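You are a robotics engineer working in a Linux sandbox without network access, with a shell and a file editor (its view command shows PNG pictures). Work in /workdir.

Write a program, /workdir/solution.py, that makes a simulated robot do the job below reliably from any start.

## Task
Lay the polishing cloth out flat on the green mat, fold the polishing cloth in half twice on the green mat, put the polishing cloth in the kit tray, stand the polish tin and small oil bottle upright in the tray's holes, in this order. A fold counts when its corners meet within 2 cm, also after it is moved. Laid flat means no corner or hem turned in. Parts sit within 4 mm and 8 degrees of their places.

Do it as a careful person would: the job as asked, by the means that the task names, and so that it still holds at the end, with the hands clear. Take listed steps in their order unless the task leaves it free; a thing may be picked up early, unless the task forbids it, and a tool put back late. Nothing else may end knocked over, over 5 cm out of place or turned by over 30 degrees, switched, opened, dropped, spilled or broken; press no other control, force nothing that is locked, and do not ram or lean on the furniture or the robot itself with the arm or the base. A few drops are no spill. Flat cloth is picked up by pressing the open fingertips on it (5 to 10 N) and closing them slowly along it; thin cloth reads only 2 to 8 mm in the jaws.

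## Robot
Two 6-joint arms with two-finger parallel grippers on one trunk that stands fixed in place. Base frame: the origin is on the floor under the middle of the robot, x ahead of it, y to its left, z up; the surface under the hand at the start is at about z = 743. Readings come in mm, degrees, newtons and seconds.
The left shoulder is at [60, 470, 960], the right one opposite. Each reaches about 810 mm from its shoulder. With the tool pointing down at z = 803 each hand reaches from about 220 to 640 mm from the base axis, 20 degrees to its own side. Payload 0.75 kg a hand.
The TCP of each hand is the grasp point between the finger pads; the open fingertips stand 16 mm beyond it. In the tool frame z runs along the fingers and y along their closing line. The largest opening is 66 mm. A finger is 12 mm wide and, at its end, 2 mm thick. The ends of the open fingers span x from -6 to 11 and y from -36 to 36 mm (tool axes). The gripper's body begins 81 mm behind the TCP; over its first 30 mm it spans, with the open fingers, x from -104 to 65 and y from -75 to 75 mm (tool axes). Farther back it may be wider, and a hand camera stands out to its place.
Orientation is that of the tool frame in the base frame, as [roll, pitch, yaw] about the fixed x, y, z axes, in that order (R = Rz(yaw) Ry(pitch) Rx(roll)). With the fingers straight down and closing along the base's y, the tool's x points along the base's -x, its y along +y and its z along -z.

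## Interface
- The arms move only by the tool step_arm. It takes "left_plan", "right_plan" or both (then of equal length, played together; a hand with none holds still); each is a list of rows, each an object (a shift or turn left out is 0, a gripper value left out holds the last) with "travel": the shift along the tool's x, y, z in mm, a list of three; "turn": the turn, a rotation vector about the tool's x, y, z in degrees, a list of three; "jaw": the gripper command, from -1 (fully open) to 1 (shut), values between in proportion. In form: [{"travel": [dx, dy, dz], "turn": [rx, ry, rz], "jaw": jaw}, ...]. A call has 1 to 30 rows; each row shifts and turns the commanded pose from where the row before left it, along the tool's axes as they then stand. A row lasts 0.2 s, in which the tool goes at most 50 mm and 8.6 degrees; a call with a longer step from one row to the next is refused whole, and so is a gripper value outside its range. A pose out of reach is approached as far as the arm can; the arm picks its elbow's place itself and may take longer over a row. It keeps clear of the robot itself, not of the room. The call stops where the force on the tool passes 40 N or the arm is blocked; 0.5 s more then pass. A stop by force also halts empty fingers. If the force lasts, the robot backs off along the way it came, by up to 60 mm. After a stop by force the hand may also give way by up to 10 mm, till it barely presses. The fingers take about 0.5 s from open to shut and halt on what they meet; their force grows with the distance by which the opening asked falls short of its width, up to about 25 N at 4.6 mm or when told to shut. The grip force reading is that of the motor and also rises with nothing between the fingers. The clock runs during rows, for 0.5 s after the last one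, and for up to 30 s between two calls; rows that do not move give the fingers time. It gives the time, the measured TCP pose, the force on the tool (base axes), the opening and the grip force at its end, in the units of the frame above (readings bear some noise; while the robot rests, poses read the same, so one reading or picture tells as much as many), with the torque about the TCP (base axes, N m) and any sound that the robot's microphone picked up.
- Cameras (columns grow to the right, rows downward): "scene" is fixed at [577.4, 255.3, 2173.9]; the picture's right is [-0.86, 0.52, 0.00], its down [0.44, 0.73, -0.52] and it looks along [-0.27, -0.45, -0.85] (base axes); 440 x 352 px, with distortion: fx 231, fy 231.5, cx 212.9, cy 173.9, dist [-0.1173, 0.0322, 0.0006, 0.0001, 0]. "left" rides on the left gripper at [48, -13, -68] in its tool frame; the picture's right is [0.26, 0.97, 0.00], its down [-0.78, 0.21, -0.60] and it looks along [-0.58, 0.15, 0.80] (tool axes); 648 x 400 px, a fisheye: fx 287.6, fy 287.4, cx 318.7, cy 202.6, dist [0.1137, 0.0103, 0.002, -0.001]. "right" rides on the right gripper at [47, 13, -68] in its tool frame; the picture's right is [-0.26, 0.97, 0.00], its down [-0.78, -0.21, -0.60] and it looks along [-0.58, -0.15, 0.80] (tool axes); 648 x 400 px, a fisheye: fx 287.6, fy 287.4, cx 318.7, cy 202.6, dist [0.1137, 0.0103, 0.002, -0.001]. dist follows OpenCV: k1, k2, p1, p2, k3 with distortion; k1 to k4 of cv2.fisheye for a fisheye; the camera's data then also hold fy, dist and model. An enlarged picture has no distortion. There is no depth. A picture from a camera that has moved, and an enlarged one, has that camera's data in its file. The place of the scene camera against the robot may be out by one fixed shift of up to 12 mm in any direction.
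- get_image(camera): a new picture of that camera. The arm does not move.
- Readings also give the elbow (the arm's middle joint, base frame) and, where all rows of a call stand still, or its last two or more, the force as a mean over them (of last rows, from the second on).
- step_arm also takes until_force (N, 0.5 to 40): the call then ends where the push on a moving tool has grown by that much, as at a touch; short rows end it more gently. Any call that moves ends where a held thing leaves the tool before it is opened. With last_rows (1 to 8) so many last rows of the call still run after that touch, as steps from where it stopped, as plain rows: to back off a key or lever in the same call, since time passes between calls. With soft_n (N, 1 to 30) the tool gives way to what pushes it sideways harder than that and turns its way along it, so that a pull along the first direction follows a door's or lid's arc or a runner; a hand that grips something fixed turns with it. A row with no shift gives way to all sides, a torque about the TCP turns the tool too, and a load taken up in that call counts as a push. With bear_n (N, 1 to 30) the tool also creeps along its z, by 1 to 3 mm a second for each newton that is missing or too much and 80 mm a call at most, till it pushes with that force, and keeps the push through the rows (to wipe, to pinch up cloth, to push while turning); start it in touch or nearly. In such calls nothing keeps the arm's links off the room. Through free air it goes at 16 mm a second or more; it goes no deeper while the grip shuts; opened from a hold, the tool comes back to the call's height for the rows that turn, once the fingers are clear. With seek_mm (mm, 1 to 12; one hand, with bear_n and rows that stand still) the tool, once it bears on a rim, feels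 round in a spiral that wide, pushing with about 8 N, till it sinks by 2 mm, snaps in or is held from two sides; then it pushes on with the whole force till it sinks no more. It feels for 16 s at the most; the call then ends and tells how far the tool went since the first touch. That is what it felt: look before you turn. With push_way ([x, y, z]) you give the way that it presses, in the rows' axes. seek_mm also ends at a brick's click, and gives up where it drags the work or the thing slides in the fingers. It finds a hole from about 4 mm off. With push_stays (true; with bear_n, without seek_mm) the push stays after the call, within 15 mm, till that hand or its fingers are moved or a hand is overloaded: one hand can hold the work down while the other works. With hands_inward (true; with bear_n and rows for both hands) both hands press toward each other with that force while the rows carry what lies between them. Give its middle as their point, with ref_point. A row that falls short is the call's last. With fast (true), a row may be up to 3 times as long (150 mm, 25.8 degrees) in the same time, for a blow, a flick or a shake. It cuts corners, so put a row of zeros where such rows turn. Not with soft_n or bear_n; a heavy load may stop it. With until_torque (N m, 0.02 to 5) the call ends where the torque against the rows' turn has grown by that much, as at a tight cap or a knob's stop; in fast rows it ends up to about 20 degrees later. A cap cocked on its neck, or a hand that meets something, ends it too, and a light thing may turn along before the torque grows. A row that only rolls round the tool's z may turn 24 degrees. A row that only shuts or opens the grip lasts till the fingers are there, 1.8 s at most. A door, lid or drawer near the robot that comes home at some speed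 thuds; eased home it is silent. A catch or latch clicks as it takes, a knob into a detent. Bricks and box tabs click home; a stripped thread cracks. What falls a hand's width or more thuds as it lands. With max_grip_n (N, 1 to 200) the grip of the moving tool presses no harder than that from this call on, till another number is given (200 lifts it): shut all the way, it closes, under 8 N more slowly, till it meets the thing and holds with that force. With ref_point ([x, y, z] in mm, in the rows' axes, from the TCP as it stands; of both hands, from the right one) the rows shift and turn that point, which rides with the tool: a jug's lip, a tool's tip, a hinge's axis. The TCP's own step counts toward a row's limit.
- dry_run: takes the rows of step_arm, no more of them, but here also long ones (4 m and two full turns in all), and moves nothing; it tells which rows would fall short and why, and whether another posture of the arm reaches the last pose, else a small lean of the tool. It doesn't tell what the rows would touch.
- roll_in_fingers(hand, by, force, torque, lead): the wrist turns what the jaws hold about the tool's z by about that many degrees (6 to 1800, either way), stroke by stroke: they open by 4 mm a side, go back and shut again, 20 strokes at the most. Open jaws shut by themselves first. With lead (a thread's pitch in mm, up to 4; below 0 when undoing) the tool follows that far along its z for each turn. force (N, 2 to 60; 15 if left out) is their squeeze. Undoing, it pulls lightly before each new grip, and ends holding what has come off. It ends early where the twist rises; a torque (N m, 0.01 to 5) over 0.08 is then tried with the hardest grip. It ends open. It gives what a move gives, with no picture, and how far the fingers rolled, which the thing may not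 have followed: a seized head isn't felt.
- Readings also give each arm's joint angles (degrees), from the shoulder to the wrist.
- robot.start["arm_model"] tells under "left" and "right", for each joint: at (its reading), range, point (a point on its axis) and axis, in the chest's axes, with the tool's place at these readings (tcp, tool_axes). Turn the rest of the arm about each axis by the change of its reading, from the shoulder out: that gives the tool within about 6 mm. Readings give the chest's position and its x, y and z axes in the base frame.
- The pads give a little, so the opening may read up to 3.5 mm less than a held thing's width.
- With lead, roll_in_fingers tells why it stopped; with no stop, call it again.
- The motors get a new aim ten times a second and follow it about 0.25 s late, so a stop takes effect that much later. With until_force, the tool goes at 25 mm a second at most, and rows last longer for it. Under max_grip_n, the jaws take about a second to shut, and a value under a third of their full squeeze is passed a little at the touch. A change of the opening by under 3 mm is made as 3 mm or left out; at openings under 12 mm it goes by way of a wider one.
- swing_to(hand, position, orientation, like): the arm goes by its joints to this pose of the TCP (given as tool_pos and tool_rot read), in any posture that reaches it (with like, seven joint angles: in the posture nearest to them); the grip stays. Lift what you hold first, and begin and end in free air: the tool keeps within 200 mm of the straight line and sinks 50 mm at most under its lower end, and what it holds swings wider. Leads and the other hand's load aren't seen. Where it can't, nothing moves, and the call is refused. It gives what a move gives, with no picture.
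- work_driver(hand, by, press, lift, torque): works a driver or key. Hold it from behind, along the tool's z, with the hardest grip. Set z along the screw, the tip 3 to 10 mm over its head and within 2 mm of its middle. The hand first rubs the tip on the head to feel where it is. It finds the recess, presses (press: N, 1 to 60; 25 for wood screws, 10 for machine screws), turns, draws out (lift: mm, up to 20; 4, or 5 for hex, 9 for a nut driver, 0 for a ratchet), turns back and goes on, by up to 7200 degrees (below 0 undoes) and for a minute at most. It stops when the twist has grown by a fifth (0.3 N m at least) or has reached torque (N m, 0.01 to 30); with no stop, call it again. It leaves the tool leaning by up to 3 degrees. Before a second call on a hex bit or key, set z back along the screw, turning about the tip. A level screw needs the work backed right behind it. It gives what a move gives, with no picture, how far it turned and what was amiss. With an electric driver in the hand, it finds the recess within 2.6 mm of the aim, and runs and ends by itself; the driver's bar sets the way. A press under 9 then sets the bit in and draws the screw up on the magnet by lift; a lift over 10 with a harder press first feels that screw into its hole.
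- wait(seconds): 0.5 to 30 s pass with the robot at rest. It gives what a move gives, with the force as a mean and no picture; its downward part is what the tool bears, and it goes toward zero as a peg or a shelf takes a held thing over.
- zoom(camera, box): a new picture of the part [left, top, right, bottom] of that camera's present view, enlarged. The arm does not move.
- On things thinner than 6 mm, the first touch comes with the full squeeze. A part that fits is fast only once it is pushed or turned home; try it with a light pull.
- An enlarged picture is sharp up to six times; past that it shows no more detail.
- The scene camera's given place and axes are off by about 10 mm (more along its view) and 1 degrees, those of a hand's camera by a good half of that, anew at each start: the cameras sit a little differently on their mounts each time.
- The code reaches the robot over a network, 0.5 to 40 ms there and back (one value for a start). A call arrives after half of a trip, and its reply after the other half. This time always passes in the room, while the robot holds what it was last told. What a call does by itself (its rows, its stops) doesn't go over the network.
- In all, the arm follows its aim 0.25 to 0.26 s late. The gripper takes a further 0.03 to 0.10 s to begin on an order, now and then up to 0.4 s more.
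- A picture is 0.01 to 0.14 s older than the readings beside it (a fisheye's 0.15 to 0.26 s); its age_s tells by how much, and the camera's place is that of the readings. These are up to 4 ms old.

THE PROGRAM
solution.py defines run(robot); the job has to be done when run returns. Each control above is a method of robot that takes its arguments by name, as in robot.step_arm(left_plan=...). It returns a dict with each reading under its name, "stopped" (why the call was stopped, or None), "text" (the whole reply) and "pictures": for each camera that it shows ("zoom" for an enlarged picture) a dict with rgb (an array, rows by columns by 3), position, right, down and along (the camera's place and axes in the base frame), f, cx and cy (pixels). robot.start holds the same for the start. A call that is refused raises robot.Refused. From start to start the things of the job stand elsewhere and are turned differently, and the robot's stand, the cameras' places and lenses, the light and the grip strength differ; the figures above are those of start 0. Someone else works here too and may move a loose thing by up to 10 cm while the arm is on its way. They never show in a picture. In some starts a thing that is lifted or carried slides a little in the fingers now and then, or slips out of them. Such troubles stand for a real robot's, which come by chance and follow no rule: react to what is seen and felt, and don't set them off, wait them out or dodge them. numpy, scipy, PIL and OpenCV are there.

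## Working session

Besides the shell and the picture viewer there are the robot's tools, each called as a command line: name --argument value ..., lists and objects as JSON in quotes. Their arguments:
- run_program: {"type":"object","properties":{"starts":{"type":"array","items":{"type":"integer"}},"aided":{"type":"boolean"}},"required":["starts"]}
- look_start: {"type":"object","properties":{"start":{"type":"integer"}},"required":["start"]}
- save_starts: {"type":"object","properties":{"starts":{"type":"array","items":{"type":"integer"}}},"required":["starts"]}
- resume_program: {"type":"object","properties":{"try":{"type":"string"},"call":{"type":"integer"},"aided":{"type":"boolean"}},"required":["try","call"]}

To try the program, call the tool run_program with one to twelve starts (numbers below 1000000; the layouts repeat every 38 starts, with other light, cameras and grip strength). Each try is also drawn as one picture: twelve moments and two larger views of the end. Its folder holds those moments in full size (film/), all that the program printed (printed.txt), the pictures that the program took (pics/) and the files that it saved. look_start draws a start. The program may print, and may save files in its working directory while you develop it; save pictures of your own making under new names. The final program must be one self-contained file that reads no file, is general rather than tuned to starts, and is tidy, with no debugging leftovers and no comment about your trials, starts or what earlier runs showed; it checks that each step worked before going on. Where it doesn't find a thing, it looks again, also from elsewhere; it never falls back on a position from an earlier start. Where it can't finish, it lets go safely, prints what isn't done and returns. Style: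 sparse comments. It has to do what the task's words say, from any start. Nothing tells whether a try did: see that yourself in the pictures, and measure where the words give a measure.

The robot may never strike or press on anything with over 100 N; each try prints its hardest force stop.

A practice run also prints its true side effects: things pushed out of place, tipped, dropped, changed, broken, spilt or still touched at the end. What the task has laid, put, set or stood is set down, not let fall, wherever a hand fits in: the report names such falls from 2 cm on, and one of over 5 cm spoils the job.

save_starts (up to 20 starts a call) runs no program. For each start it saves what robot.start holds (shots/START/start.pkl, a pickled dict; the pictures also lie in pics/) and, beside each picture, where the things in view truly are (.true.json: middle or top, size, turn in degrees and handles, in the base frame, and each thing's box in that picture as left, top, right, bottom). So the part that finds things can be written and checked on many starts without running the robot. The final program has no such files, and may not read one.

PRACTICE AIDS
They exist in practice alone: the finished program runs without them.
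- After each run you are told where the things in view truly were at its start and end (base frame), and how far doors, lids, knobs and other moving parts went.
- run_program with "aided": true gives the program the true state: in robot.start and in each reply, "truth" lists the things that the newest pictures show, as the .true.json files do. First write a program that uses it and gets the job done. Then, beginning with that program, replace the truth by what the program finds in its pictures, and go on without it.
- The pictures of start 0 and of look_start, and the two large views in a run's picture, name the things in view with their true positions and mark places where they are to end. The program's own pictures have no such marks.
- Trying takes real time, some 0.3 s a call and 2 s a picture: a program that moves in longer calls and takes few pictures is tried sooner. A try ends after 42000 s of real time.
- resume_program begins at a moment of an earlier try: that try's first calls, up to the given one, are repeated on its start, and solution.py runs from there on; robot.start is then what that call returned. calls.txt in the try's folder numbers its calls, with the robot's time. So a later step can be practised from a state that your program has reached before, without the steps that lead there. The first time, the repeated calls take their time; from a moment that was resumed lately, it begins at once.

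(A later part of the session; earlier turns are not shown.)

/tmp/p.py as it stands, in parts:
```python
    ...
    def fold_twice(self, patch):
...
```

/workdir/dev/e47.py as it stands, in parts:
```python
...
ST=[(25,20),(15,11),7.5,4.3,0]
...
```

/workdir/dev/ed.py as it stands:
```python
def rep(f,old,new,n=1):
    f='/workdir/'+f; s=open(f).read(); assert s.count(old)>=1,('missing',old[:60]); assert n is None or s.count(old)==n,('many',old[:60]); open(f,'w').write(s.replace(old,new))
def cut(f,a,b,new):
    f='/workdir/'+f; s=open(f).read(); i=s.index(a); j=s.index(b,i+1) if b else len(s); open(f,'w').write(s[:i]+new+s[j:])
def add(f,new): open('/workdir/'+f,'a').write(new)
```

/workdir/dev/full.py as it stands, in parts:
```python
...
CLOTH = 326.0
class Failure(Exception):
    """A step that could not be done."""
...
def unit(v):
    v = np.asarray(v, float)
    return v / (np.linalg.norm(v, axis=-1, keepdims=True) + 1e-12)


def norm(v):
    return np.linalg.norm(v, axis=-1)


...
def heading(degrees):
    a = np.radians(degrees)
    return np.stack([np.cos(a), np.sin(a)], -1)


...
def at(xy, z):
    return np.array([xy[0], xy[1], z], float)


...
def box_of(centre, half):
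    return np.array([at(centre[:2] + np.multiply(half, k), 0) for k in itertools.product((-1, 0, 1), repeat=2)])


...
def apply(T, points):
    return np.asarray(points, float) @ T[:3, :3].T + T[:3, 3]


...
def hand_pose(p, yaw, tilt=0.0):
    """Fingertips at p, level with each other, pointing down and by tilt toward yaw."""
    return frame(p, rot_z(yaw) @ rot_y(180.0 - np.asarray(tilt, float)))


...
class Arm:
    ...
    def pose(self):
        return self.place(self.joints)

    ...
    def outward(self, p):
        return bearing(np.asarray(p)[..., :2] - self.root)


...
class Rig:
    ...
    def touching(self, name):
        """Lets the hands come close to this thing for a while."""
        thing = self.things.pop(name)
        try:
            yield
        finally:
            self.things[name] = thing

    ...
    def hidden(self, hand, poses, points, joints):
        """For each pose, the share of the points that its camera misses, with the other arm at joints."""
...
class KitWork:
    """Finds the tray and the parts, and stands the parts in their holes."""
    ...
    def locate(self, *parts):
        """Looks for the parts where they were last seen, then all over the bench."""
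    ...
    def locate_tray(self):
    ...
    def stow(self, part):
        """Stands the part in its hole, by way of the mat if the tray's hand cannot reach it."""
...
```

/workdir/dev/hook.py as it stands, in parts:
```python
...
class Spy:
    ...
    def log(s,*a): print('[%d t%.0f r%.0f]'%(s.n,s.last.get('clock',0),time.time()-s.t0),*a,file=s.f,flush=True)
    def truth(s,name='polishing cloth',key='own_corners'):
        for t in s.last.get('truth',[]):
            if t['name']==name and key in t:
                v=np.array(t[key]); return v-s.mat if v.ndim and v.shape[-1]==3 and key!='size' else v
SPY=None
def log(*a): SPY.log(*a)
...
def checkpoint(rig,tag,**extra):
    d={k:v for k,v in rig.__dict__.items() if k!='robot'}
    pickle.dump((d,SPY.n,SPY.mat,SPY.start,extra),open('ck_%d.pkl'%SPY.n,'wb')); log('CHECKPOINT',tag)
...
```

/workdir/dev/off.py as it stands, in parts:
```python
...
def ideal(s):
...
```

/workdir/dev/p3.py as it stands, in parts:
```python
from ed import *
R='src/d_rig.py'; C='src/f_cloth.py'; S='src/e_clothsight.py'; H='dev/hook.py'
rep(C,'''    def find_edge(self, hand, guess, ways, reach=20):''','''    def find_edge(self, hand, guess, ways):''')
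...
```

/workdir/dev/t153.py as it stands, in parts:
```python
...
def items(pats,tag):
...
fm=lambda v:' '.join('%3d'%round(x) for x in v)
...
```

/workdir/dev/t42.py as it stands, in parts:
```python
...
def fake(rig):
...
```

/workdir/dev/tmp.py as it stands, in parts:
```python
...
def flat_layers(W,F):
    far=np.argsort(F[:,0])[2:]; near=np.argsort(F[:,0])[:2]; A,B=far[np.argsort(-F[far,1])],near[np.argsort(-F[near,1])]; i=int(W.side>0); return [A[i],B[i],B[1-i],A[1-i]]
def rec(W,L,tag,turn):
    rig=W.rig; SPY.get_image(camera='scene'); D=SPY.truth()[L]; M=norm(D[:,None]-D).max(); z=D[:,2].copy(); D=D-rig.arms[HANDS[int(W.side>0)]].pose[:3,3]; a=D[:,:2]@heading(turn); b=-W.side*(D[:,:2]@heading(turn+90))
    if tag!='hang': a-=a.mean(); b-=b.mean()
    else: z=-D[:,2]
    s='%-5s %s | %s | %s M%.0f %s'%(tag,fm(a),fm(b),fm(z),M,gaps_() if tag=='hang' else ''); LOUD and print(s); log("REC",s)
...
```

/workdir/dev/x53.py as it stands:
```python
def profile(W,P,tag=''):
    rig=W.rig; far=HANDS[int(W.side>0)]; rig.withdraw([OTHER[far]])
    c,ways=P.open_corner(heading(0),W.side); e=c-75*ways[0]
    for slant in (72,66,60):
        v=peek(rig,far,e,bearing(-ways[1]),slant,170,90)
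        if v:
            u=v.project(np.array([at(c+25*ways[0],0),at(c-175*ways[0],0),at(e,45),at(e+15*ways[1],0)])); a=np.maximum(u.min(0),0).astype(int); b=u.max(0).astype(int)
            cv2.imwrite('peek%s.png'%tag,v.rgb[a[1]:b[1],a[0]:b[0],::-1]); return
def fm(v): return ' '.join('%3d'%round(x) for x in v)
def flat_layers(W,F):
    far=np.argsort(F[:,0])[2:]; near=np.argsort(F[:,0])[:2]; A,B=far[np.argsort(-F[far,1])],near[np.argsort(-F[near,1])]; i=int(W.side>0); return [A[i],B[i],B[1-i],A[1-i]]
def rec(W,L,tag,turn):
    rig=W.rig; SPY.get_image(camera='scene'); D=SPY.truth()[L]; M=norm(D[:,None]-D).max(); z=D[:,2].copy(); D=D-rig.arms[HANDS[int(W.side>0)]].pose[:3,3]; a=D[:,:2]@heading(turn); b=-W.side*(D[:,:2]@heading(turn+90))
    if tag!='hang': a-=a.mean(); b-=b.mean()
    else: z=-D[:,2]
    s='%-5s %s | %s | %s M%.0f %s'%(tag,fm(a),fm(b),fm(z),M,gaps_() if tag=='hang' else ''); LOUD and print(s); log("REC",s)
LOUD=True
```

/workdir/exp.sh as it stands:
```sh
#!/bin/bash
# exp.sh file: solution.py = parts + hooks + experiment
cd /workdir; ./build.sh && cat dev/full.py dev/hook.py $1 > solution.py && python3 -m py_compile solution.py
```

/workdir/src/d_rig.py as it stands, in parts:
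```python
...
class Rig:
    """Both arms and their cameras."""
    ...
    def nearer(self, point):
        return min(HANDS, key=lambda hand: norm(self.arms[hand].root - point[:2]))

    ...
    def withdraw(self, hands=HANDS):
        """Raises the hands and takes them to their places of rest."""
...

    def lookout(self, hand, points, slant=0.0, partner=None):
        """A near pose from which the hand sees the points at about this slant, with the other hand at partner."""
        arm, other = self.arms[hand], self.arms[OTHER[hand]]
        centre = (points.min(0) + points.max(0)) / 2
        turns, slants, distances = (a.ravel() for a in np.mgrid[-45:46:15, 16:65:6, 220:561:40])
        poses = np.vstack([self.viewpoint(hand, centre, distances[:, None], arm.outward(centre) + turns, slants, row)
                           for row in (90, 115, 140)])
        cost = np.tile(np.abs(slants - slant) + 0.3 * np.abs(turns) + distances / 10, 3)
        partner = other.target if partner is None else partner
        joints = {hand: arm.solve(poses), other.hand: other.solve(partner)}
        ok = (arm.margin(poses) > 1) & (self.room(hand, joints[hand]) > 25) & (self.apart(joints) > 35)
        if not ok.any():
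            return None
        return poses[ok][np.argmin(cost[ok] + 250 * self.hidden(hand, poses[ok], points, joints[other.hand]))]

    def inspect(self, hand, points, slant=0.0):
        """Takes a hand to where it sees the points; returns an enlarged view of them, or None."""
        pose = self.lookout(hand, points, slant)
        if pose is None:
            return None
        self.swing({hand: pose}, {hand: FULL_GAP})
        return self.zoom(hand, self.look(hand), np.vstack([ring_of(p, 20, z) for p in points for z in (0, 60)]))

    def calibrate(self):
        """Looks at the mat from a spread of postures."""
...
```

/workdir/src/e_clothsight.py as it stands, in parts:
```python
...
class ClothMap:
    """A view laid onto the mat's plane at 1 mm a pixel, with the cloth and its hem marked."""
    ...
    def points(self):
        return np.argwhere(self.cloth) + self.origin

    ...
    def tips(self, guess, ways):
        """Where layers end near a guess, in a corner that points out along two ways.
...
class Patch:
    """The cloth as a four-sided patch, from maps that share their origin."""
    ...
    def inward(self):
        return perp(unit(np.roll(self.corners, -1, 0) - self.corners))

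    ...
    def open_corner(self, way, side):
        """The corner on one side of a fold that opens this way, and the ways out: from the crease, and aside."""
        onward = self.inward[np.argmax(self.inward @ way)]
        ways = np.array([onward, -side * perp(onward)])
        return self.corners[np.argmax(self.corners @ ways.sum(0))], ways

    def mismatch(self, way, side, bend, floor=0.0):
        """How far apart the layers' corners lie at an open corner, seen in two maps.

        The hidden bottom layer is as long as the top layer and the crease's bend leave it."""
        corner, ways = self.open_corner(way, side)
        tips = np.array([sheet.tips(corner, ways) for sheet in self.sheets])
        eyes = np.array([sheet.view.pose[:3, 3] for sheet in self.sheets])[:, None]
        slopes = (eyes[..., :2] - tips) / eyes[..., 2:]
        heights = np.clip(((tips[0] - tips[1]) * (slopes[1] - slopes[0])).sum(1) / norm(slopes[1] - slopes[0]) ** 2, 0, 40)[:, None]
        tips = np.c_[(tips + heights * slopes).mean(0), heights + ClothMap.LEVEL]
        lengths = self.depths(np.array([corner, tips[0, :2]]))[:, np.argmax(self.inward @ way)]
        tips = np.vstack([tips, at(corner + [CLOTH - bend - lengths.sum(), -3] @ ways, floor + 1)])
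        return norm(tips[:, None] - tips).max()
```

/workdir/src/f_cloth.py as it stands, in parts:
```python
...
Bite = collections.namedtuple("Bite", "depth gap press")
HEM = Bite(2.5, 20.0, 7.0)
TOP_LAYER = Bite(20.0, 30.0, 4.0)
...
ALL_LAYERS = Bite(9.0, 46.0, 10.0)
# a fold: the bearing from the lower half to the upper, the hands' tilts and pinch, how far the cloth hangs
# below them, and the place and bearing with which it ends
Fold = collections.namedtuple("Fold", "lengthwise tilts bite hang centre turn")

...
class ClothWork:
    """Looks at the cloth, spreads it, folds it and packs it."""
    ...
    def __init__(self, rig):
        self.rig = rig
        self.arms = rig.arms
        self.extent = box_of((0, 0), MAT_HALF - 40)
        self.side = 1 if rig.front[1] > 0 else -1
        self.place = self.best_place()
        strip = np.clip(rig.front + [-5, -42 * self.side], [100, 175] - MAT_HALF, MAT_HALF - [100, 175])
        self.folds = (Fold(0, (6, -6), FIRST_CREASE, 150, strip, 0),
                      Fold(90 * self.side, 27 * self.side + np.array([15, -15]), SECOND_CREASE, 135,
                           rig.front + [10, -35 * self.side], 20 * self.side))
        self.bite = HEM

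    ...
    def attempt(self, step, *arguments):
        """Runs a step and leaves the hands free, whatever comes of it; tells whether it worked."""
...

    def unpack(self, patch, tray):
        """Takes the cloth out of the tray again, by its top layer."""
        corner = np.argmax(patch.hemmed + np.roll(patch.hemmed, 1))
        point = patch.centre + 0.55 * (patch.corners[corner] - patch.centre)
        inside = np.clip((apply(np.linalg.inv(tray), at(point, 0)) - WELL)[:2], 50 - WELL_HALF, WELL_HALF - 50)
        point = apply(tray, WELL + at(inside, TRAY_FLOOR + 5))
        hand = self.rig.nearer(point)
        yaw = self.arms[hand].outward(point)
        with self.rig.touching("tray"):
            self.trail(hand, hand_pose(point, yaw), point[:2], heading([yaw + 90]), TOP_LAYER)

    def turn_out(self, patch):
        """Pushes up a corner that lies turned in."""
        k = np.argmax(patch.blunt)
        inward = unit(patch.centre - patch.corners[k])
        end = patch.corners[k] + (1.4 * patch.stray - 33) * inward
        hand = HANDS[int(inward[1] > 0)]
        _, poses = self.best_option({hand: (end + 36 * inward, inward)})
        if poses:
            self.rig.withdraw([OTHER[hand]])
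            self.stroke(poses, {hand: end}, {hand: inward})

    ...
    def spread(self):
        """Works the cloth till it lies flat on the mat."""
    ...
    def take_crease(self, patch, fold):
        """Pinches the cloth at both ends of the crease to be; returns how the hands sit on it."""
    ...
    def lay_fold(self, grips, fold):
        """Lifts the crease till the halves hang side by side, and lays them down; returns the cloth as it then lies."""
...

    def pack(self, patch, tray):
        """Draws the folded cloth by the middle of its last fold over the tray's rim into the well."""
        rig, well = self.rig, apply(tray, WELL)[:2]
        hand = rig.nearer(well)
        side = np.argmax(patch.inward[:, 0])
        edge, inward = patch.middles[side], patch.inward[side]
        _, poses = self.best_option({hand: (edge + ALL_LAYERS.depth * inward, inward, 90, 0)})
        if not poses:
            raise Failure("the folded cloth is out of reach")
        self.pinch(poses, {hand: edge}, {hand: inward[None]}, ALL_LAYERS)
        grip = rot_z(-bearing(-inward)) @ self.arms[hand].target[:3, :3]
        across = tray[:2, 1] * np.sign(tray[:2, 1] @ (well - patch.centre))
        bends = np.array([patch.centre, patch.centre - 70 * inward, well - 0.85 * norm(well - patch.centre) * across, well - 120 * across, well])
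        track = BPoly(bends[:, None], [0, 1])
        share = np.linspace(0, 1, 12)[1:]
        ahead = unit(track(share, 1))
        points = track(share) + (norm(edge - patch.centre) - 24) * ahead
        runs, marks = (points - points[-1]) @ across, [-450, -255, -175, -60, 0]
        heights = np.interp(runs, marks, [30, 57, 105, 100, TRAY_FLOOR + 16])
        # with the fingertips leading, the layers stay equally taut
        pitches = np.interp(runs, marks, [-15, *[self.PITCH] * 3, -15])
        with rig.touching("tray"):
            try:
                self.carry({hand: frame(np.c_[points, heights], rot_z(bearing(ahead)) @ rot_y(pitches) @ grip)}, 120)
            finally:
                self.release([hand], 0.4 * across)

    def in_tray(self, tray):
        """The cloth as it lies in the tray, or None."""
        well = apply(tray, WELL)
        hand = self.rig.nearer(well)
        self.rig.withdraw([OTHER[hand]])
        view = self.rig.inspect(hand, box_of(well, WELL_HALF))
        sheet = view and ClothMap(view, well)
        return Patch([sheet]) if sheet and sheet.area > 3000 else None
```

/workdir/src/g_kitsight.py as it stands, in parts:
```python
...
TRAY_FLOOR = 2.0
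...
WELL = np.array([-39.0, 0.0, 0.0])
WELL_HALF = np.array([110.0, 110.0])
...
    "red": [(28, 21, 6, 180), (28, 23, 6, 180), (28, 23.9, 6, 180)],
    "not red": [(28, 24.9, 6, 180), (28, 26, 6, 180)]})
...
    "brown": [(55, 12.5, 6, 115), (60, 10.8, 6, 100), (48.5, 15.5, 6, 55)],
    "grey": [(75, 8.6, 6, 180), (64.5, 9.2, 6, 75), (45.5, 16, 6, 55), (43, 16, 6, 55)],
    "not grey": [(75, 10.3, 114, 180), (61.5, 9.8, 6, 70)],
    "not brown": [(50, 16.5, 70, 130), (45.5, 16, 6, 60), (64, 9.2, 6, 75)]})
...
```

View /workdir/pics/a.png

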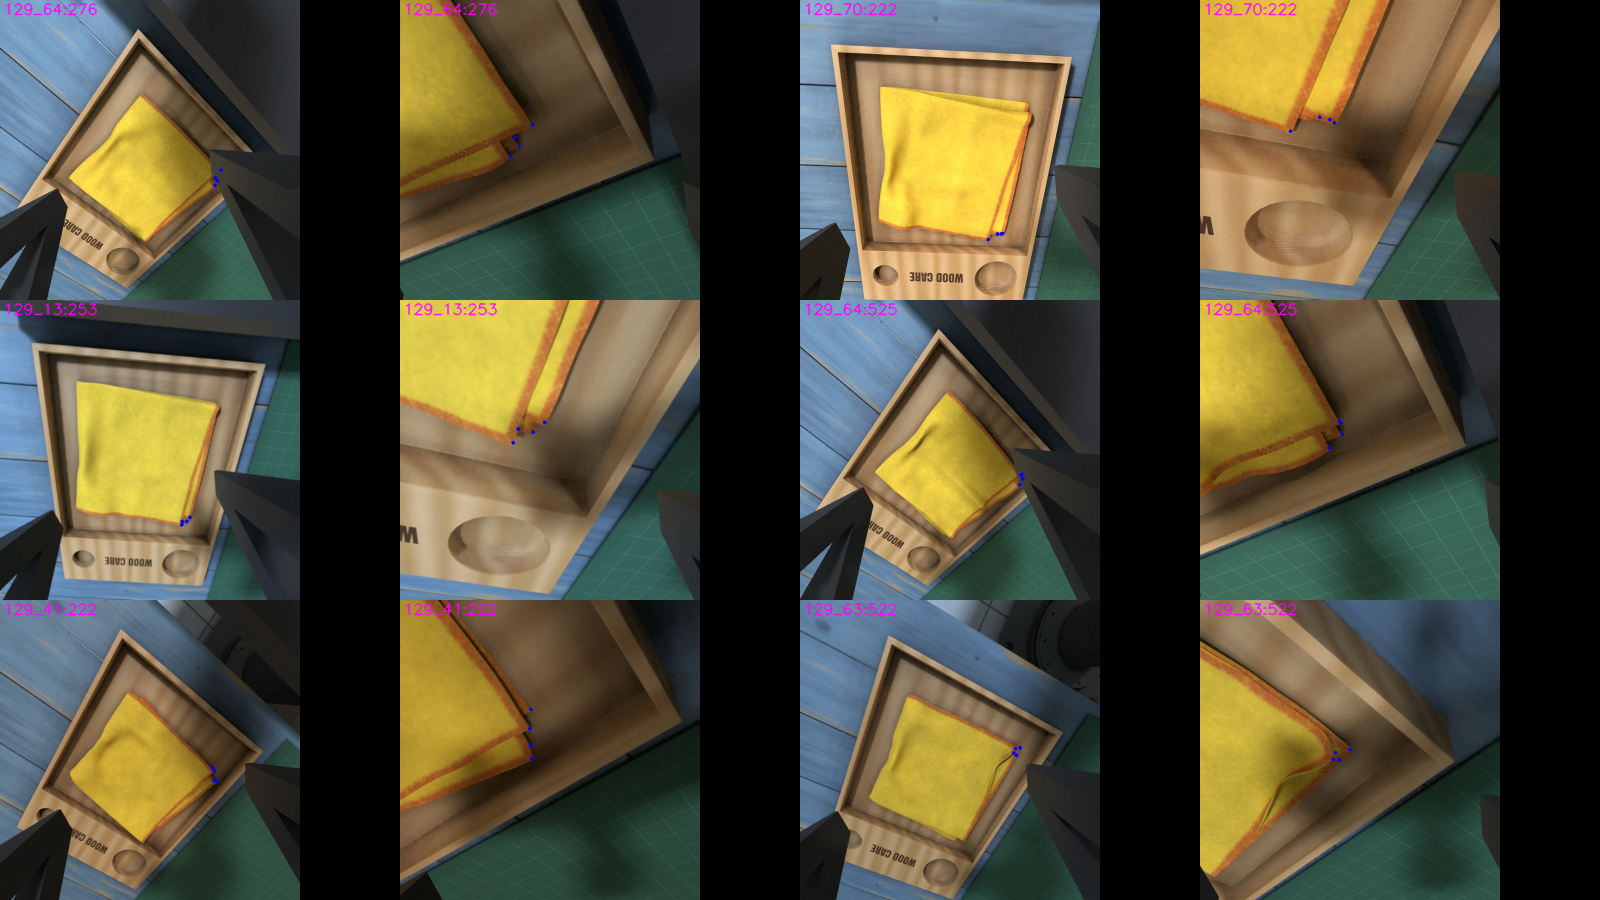

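```bash
cd /workdir/dev; cat > t156.py <<'E'
from t153 import *
R=['117','129','14[4-8]','15[0-4]']
def st(P):
    k=np.argmax(P.inward[:,0]); r=lambda v:np.roll(v,-k)
    return fm(r(P.sides))+' h '+fm(r(P.hemmed*100))+' b '+fm(r(P.blunt))+' r%.0f s%.0f'%(P.ragged,P.stray)
o=[]
for name,P,C,side,x in items(R,'packet'):
    try: V=P.mismatch(heading(0),side,14)
    except Failure: continue
    if V<20.5: o.append((round(norm(C[:,None]-C).max()),round(V),name,st(P)))
for r in sorted(o): print(*r)
o=[]
for name,P,C,side,x in items(R,'strip'):
    try: V=max(P.mismatch(heading(0),s,3) for s in(1,-1))
    except Failure: continue
    M=np.sort(norm(C[:,None]-C),1)[:,1].max()
    if abs(M-V)>9: o.append((round(M),round(V),name,st(P)))
for r in sorted(o): print(*r)
E
python3 t156.py
```

```text
9 13 129_2:286 165 166 166 166 h   4   3 100 100 b   3   5   3   4 r3 s7
12 10 148_20:204 168 168 168 165 h   2   7  96 100 b   5   4   8   4 r9 s8
12 14 148_64:204 167 164 165 165 h   3   3 100 100 b   3   6   4   2 r5 s6
13 11 148_45:196 165 165 168 168 h   3 100 100   4 b   5   2   3   4 r4 s5
13 12 129_64:244 167 166 168 169 h   4   6  99 100 b   3   3   6   5 r6 s8
14 11 129_64:493 166 168 167 166 h   5   5  98 100 b   5   2   7   5 r6 s8
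14 12 154_41:190 164 166 167 169 h   4   5 100 100 b   3   3   4   4 r2 s10
15 14 129_70:192 166 166 167 167 h   3 100 100   1 b   5   2   4   2 r3 s7
15 14 148_21:265 166 167 166 167 h   4 100  99   4 b   4   2   4   4 r3 s6
16 15 129_13:216 165 166 168 167 h   4 100 100   2 b   4   2   6   2 r4 s9
17 14 148_70:205 164 165 170 168 h   2 100 100   2 b   5   1   5   2 r5 s9
17 17 148_7:195 165 170 167 167 h   4 100  98   6 b   6   2   6   5 r6 s9
21 20 117_66:364 165 172 166 166 h   4 100  99   5 b   4   2   8   5 r6 s11
21 20 129_41:190 165 167 167 176 h   3   8  98 100 b   3  10   8   9 r8 s16
21 20 129_63:490 159 167 175 163 h   1   9  97 100 b   3   5  11   4 r10 s9
22 14 117_45:1285 160 162 170 172 h   4 100  95  13 b   6   2   3   9 r9 s5
27 16 117_42:250 165 173 165 159 h   4 100  99  11 b  13   2   7   5 r9 s9
28 20 117_70:403 165 168 173 167 h   2 100  94   9 b   5   1   6  15 r10 s11
44 16 117_66:891 161 164 174 165 h   4   3  99 100 b   4   8   5  13 r10 s13
69 11 117_64:881 160 166 157 166 h   2   1 100 100 b   5   4   4   4 r4 s8
102 12 147_45:201 166 184 197 174 h   9  12 100 100 b   3   3   9  26 r31 s35
118 12 117_52:460 168 162 152 176 h   4 100 100   5 b   3   6   3   6 r5 s11
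162 15 129_41:472 158 230 256 161 h   3  36  99 100 b   2   3  13   4 r28 s35
179 2 117_39:282 152 172 235 158 h   0  13  71 100 b  13   8  22   2 r29 s55
192 20 117_42:647 239 165 195 169 h   0  99 100  98 b   6   4   4   2 r10 s16
2 14 129_45:432 325 165 331 165 h   6 100 100 100 b   4   2   6   3 r5 s10
4 19 117_64:845 326 159 319 165 h   2 100 100 100 b   3   3   4   6 r5 s8
5 15 117_64:1056 327 162 328 163 h   4 100 100 100 b   2   2   3   3 r3 s9
7 17 129_2:591 325 162 332 166 h   3 100 100 100 b   2   1   5   2 r5 s6
8 19 117_41:577 328 159 325 161 h   5 100 100 100 b   2   1   3   2 r3 s7
8 19 129_13:412 325 163 332 159 h   3 100 100 100 b   5   1   2   6 r5 s11
9 23 117_66:609 322 163 326 158 h   4 100 100 100 b   4   2   2   3 r4 s8
10 20 129_41:433 324 162 330 163 h   5 100 100 100 b   2   2   4   2 r4 s8
10 27 129_20:485 326 168 331 156 h  10 100 100 100 b   1   3   4   2 r10 s6
13 34 117_63:1017 323 160 328 166 h   2 100 100 100 b   1   3  14   3 r9 s12
14 27 117_70:364 322 159 330 158 h   4 100 100 100 b   2   2   3   5 r4 s9
15 24 117_45:598 324 162 338 168 h   6 100 100 100 b   6   2   2  14 r12 s15
41 15 117_39:1048 328 160 330 160 h   5 100 100 100 b   3   9   3   3 r5 s7
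```

```bash
cd /workdir/dev; python3 - <<'E'
from ed import *
f='src/e_clothsight.py'
rep(f,'''    def mismatch(self, way, side, bend, floor=0.0):
        """How far apart the layers' corners lie at an open corner, seen in two maps.
''','''    def mismatch(self, way, side, bend):
        """How far apart the layers' corners lie at an open corner, as the last two maps show it.
''')
rep(f,"sheet.tips(corner, ways) for sheet in self.sheets]","sheet.tips(corner, ways) for sheet in self.sheets[-2:]]")
rep(f,"sheet.view.pose[:3, 3] for sheet in self.sheets]","sheet.view.pose[:3, 3] for sheet in self.sheets[-2:]]")
rep(f,"@ ways, floor + 1)])","@ ways, ClothMap.LEVEL)])")
add(f,'''
    def disorder(self, way, sides, bend):
        """Below 1 if the folded cloth has its shape and its corners meet."""
        excess = self.sides - np.where(self.sides > 0.75 * CLOTH, CLOTH + 1, CLOTH / 2 + 3)
        return max(np.ptp([0, *excess]) / 10, self.blunt.max() / 10, *(self.mismatch(way, side, bend) / 17 for side in sides))
''')
f='src/d_rig.py'
rep(f,'''    def lookout(self, hand, points, slant=0.0, partner=None):
        """A near pose from which the hand sees the points at about this slant, with the other hand at partner."""''','''    def lookout(self, hand, points, slant=0.0, turn=0.0, partner=None):
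        """A near pose from which the hand sees the points at about this slant and turn, with the other hand at partner."""''')
rep(f,"0.3 * np.abs(turns) + distances","0.3 * np.abs(turns - turn) + distances")
rep(f,"def inspect(self, hand, points, slant=0.0):","def inspect(self, hand, points, slant=0.0, turn=0.0):")
rep(f,"self.lookout(hand, points, slant)","self.lookout(hand, points, slant, turn)")
f='src/f_cloth.py'
rep(f,'''# a fold: the bearing from the lower half to the upper, the hands' tilts and pinch, how far the cloth hangs
# below them, and the place and bearing with which it ends
Fold = collections.namedtuple("Fold", "lengthwise tilts bite hang centre turn")''','''# a fold: the bearing from the lower half to the upper, the hands' tilts and pinch, how far the cloth hangs below
# them, the place and bearing with which it ends, the sides where corners meet, and the length that its bend takes up
Fold = collections.namedtuple("Fold", "lengthwise tilts bite hang centre turn sides bend")''')
rep(f,"150, strip, 0)","150, strip, 0, (1, -1), 4)")
rep(f,"20 * self.side))","20 * self.side, (self.side,), 14))")
rep(f,"    def pack(self, patch, tray):",'''    def fold_twice(self, patch, leeway):
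        """Folds the open cloth in half twice; returns it as it then lies."""
        for fold in self.folds:
            patch = self.lay_fold(self.take_crease(patch, fold), fold)
            if patch.disorder(heading(fold.turn), fold.sides, fold.bend) > leeway:
                raise Failure("the corners of a fold did not meet")
        return patch

    def pack(self, patch, tray):''')
add(f,'''
    def check_packed(self, tray, leeway):
        """Makes sure that the cloth lies within the well and that its corners still meet."""
        patch, well, fold = self.in_tray(tray), apply(tray, WELL), self.folds[-1]
        if patch is None or (np.abs((patch.ring - well[:2]) @ tray[:2, :2]) > WELL_HALF + 5).any():
            raise Failure("the cloth did not come to lie in the tray")
        way = unit(fold.centre - well[:2])
        box = box_of(patch.open_corner(way, self.side)[0], [30, 30])
        views = [self.rig.inspect(self.rig.nearer(well), box, 28, turn) for turn in (-45, 45)]
        if None in views or Patch([*patch.sheets, *(ClothMap(view, well) for view in views)]).disorder(way, fold.sides, fold.bend) > leeway:
            raise Failure("the folds came apart on the way into the tray")
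''')
open('../src/i_job.py','w').write('''# ---------------------------------------------------------------- the job

ROUNDS = 8


def stow_cloth(cloth, kit):
    """Spreads, folds and packs the cloth, and begins anew whenever a check fails."""

    def fold_and_pack(patch, leeway):
        patch = cloth.fold_twice(patch, leeway)
        kit.locate_tray()
        cloth.pack(patch, kit.tray)
        cloth.check_packed(kit.tray, leeway)

    for leeway in np.linspace(1, 1.2, ROUNDS):
        for _ in range(3):
            patch = cloth.in_tray(kit.tray)
            if patch is None:
                break
            cloth.attempt(cloth.unpack, patch, kit.tray)
        if cloth.attempt(fold_and_pack, cloth.spread(), leeway):
            return
    raise Failure("the polishing cloth would not stay neatly folded")


def run(robot):
    rig = Rig(robot)
    kit = None
    open_steps = ["fold the polishing cloth and put it in the tray", *(f"stand the {part.name} in its hole" for part in PARTS)]
    try:
        rig.calibrate()
        kit = KitWork(rig)
        kit.locate(*PARTS)
        kit.locate_tray()
        stow_cloth(ClothWork(rig), kit)
        open_steps.pop(0)
        for part in PARTS:
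            kit.stow(part)
            open_steps.pop(0)
    except (Failure, robot.Refused) as failure:
        print(f"Stopped: {failure}. Not done: {'; '.join(open_steps)}.")
    with contextlib.suppress(Failure, robot.Refused):
        rig.withdraw()
''')
E
sed -n 1,60p ../src/g_kitsight.py; cat t42.py | head -40
```

```text
# ---------------------------------------------------------------- seeing the kit

BENCH = -3.0
TRAY_TOP = 27.0
TRAY_FLOOR = 2.0
HOLE_DEPTH = 14.0
TRAY_HALF = np.array([155.0, 116.0])
WELL = np.array([-39.0, 0.0, 0.0])
WELL_HALF = np.array([110.0, 110.0])


class Part:
    """A round thing that stands upright, known by the colours along some of its rings."""

    def __init__(self, name, radius, height, grip, hole, play, match, rings):
        self.name, self.radius, self.height, self.grip = name, radius, height, grip
        self.hole, self.play, self.match, self.rings = at(hole, TRAY_TOP), play, match, rings

    def find(self, view, near=None, within=25.0, held=False):
        """The middle of the part's foot, or None."""
        red = np.clip((-view.over_red - 0.25) / 0.6, 0, 1) * (view.over_blue < 0.7)
        brown = np.clip((-view.over_red - 0.12) / 0.25, 0, 1) * np.clip((view.over_red + 1.2) / 0.2, 0, 1)
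        grey = np.exp(-(view.over_red ** 2 + (view.over_blue - 0.15) ** 2) / 0.2 ** 2)
        layers = {"red": red, "brown": brown, "grey": grey}
        layers.update({"not " + colour: 1 - layer for colour, layer in layers.items()})

        def score(feet, _=None):
            facing = bearing(view.pose[:3, 3] - feet)[:, None]
            shares = []
            for colour, rings in self.rings.items():
                z, radius, angle = np.array([(z, radius, side * angle) for z, radius, *arc in rings
                                             for angle in np.arange(*arc, 12) for side in (-1, 1)]).T
                ring = radius[:, None] * heading(facing + angle)
                points = feet[:, None] + np.dstack([ring, np.broadcast_to(z, ring.shape[:2])])
                shares.append(view.sample(layers[colour], points).mean(1))
            return np.prod(shares, 0)

        colour, rings = next(iter(self.rings.items()))
        level = BENCH if near is None else near[2]
        seen = view.ground(np.argwhere(grow(layers[colour] > 0.7, 3))[::3, ::-1], level + rings[0][0])
        cells = np.unique(np.round(seen[norm(seen - view.pose[:3, 3]) < 560, :2] / 12), axis=0)
        cells = np.unique((4 * cells[:, None] + np.argwhere(np.ones((9, 9))) - 4).reshape(-1, 2), axis=0)
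        feet = np.c_[3 * cells, np.where((near is None) & (np.abs(3 * cells) < MAT_HALF).all(1), 0, level)]
        feet = feet if near is None else feet[norm(feet - near) < within]
        if not len(feet):
            return None
        foot, quality = climb(score, feet[np.argmax(score(feet))], [1, 1, 1.5 * held], [1.5, 1, 0.6, 0.4, 0.2])
        return foot if quality > (self.match if near is None else 0.2) else None


# rings by colour: height, radius, and arc to either side of the direction toward the camera
TIN = Part("polish tin", 27.5, 28.0, 17.0, (111.3, 72.5), 2.0, 0.41, {
    "red": [(28, 21, 6, 180), (28, 23, 6, 180), (28, 23.9, 6, 180)],
    "not red": [(28, 24.9, 6, 180), (28, 26, 6, 180)]})
BOTTLE = Part("small oil bottle", 16.0, 75.0, 30.0, (111.3, -82.0), 1.5, 0.28, {
    "brown": [(55, 12.5, 6, 115), (60, 10.8, 6, 100), (48.5, 15.5, 6, 55)],
    "grey": [(75, 8.6, 6, 180), (64.5, 9.2, 6, 75), (45.5, 16, 6, 55), (43, 16, 6, 55)],
    "not grey": [(75, 10.3, 114, 180), (61.5, 9.8, 6, 70)],
    "not brown": [(50, 16.5, 70, 130), (45.5, 16, 6, 60), (64, 9.2, 6, 75)]})

# kinematic dry test of the folds on all layouts
from off import *
def fake(rig):
    rig.log=[]
    def send(joints,gaps=None,**k):
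        J={h:np.array(r) for h,r in joints.items()}
        rig.log.append((rig.apart(J).min(),max((q[:,1]-rig.arms[h].high[1]-2).max() for h,q in J.items())))
        for h,r in joints.items():
            a=rig.arms[h]; a.command=r[-1]; a.joints=a.goal.copy()
            if gaps and h in gaps: a.gap=max(2,np.ravel(gaps[h])[-1])
        return ""
    rig.send=send; return rig
def patch(c,half,turn=0):
    P=Patch.__new__(Patch); P.corners=c+np.array([[-1,-1],[1,-1],[1,1],[-1,1]])*half@rot_z(turn)[:2,:2].T; P.centre=np.array(c); P.sides=norm(np.roll(P.corners,-1,0)-P.corners); P.middles=(P.corners+np.roll(P.corners,-1,0))/2; return P
def lean(T): return (-T[:2,2]*57).round().astype(int).tolist()
if __name__=='__main__':
  seen=set()
  for s in range(38):
    rig=ideal(s)
    if not rig or tuple(rig.mat) in seen: continue
    seen.add(tuple(rig.mat)); W=ClothWork(fake(rig)); o=[]
    _p,_r=W.pinch,W.release
    W.pinch=lambda P,*a,**k:(o.append(('P',[(int(norm(T[:2,3]-rig.arms[h].root)),*yt(T)) for h,T in P.items()])),_p(P,*a,**k))[1]
    W.release=lambda H,*a:(o.append(('R',[lean(rig.arms[h].target) for h in H])),_r(H,*a))
    try:
        W.find_edge=lambda h,g,w:g; W.lifts_stack=lambda *a:True; rig.look=lambda *a,**k:None; full.ClothMap=lambda *a:None; full.fit_end=lambda S,m,o,w:(m,o)
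        o.append(W.fold(patch(W.place,[163,163]),0)); rig.withdraw()
        o.append(W.fold(patch(W.extent.mean(0)[:2],[81,163]),1,['right'])); rig.withdraw()
        o.append(W.pack(patch(W.extent.mean(0)[:2],[81,81]),frame([-40,-385,0])))
    except Failure as e: o.append(e)
    L=np.array(rig.log); print(s,rig.mat[:2].astype(int),str(o).translate(str.maketrans('','',"(),'")),'ap%.0f j2 %.1f'%(L[:,0].min(),L[:,1].max()))
```

```bash
cd /workdir/dev; python3 - <<'E'
from ed import *
f='src/f_cloth.py'
cut(f,"    def unpack(","    def turn_out(","")
cut(f,"        sheet = view and ClothMap(view, well)","    def check_packed(",'''        if view is None:
            raise Failure("the tray could not be looked into")
        sheet = ClothMap(view, well)
        return Patch([sheet]) if (outside_well(tray, sheet.points()) < 0).sum() > 3000 else None

''')
rep(f,"(np.abs((patch.ring - well[:2]) @ tray[:2, :2]) > WELL_HALF + 5).any()","outside_well(tray, patch.ring).max() > 5")
add(f,'''
    def unpack(self, tray):
        """If the cloth lies in the tray, takes it out again by its top layer."""
        for share in (0.55, 0.3, 0.0, 0.7):
            patch = self.in_tray(tray)
            if patch is None:
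                return
            corner = np.argmax(patch.hemmed + np.roll(patch.hemmed, 1))
            point = patch.centre + share * (patch.corners[corner] - patch.centre)
            inside = np.clip((apply(np.linalg.inv(tray), at(point, 0)) - WELL)[:2], 50 - WELL_HALF, WELL_HALF - 50)
            point = apply(tray, WELL + at(inside, TRAY_FLOOR + 5))
            hand = self.rig.nearer(point)
            yaw = self.arms[hand].outward(point)
            with self.rig.touching("tray"):
                self.attempt(self.trail, hand, hand_pose(point, yaw), point[:2], heading([yaw + 90]), TOP_LAYER)
            self.bite = HEM
''')
rep('src/g_kitsight.py','''(64, 9.2, 6, 75)]})
''','''(64, 9.2, 6, 75)]})
PARTS = (TIN, BOTTLE)


def outside_well(tray, points):
    """How far points lie outside the tray's well; below 0 inside it."""
    return (np.abs((points - apply(tray, WELL)[:2]) @ tray[:2, :2]) - WELL_HALF).max(-1)
''')
f='src/i_job.py'
cut(f,"        for _ in range(3):","        if cloth.attempt(fold_and","        cloth.unpack(kit.tray)\n")
rep(f,"    kit = None\n","")
E
cat > e54.py <<'E'
LOUD=False; ST={}
_run=run; _ri=Rig.__init__; _sp,_lf,_cp,_pk,_di,_lt=ClothWork.spread,ClothWork.lay_fold,ClothWork.check_packed,ClothWork.pack,Patch.disorder,KitWork.locate_tray
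def ri(s,r): _ri(s,r); SPY.rig=s
def aided(): return 'truth' in SPY.start
def sp(s):
    log('SPREAD'); P=_sp(s)
    if aided(): s.L=flat_layers(s,SPY.truth())
    checkpoint(s.rig,'flat',P=P,**ST); return P
def lf(s,g,f):
    P=_lf(s,g,f); tag='packet' if f.turn else 'strip'
    if aided(): rec(s,s.L,tag,f.turn)
    checkpoint(s.rig,tag,P=P,L=getattr(s,'L',None),**ST); return P
def pk(s,*a):
    global ALL_LAYERS
    if BITES: ALL_LAYERS=BITES[RNG.integers(len(BITES))]; log('variant',ALL_LAYERS.gap)
    return _pk(s,*a)
def cp(s,*a):
    if aided(): rec(s,s.L,'tray',90)
    try: _cp(s,*a)
    finally: checkpoint(s.rig,'packed',P=LASTP[0],**ST)
LASTP=[None]
def di(s,way,sides,bend):
    LASTP[0]=s; r=_di(s,way,sides,bend); log('disorder','%.2f V%.0f'%(r,max(s.mismatch(way,k,bend) for k in sides)),s.sides.round(),s.blunt.round()); return r
def lt(s): _lt(s); ST['tray']=s.tray
Rig.__init__=ri; ClothWork.spread,ClothWork.lay_fold,ClothWork.check_packed,ClothWork.pack,Patch.disorder,KitWork.locate_tray=sp,lf,cp,pk,di,lt
_print=print
def print(*a): log('PRINT',*a); a[0].startswith('Trying') or _print(*a)
_sv=ClothWork.survey
def sv(s):
    if SPY.n>LIMIT and traceback.extract_stack()[-2].name=='spread': raise Failure('enough')
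    return _sv(s)
ClothWork.survey=sv
LIMIT=520; BITES=[Bite(9.,46.,10.),Bite(6.,36.,10.)]
@guarded
def run(robot):
    global SNAP,SPY,RNG
    SNAP=False; SPY=Spy(robot); RNG=np.random.default_rng(int(robot.start['left_tool_pos'][0]*10)); _run(SPY); log('END')
E
cat > t157.py <<'E'
import sys,glob,re
for run in sys.argv[1:]:
  for f in sorted(glob.glob('../runs/%s*/log.txt'%run)):
    o=[]; n=0
    for l in open(f):
        m=re.match(r'\[(\d+) t(\d+) r(\d+)\] (\w+) ?(.*)',l)
        if not m: continue
        k,t=m[4],m[5]
        if k=='SPREAD': n=0; o.append('\n  ')
        if k=='pinch': n+=1
        if k=='patch': u=t.split()[0]
        if k=='CHECKPOINT' and t=='flat': o.append('flat@%s n%d %s'%(m[1],n,u))
        if k=='REC':
            p=t.split('|'); v=[[int(x) for x in re.findall(r'-?\d+',q)][:4] for q in p]
            if t.startswith('strip'): o.append('S%d'%max(sum((r[i]-r[i+1])**2 for r in v)**.5 for i in(0,2)))
            else: o.append('%s[%s]%s'%(t[0].upper(),'|'.join(' '.join(map(str,r)) for r in v[:2]+[v[2][2:]]),t.split()[-1]))
        if k=='disorder': o.append('(%s)@%s'%(' '.join(t.split()[:2]),m[1]))
        if k=='variant': o.append('g'+t[:2])
        if k=='PRINT' and 'did not meet' not in t and 'came apart' not in t: o.append('<%s@%s>'%(t.replace('Trying again: ','')[:26],m[1]))
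        if k=='seated': o.append('seated' if t=='True' else '-')
        if k in('END','Traceback'): o.append('%s@%s t%s r%s'%(k,m[1],m[2],m[3]))
    print(f.split('/')[2].replace('start',''),*o[1:])
E
cat x53.py e54.py > tmp.py; ../exp.sh dev/tmp.py; cat > t158.py <<'E'
from t42 import *
seen=set()
for s in range(38):
    rig=ideal(s)
    if not rig or tuple(rig.mat) in seen: continue
    seen.add(tuple(rig.mat)); W=ClothWork(fake(rig)); rig.withdraw(); c=np.array([-79+80*W.side,-303]); o=[]
    for turn in(-45,45):
        T=rig.lookout('right',box_of(c,[30,30]),28,turn); e=(T@rig.arms['right'].eye)[:3,3]; o.append(np.r_[(e[:2]-c)/e[2],e[2],rig.hidden('right',T[None],box_of(c,[30,30]),rig.arms['left'].goal)])
    print(s,*o,'%.2f'%norm(o[0][:2]-o[1][:2]))
E
python3 t158.py
```

```text
0 [ -0.48   0.23 194.25   0.  ] [ -0.23  -0.48 194.25   0.  ] 0.75
1 [ -0.28  -0.05 211.48   0.  ] [  0.09  -0.52 194.25   0.  ] 0.60
2 [ -0.53   0.03 194.25   0.  ] [ -0.03  -0.53 194.25   0.  ] 0.75
3 [ -0.53  -0.07 194.25   0.  ] [  0.07  -0.53 194.25   0.  ] 0.75
7 [ -0.47   0.25 194.25   0.  ] [ -0.25  -0.47 194.25   0.  ] 0.75
10 [ -0.5    0.19 194.25   0.  ] [ -0.19  -0.5  194.25   0.  ] 0.75
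11 [ -0.29  -0.02 211.48   0.  ] [  0.03  -0.53 194.25   0.  ] 0.60
18 [ -0.44   0.29 194.25   0.  ] [ -0.29  -0.44 194.25   0.  ] 0.75
20 [ -0.53  -0.03 194.25   0.  ] [  0.03  -0.53 194.25   0.  ] 0.75
21 [ -0.46   0.27 194.25   0.  ] [ -0.27  -0.46 194.25   0.  ] 0.75
25 [ -0.53   0.03 194.25   0.  ] [ -0.03  -0.53 194.25   0.  ] 0.75
26 [ -0.28  -0.07 211.48   0.  ] [  0.14  -0.51 194.25   0.  ] 0.60
28 [ -0.49   0.22 194.25   0.  ] [ -0.22  -0.49 194.25   0.  ] 0.75
```

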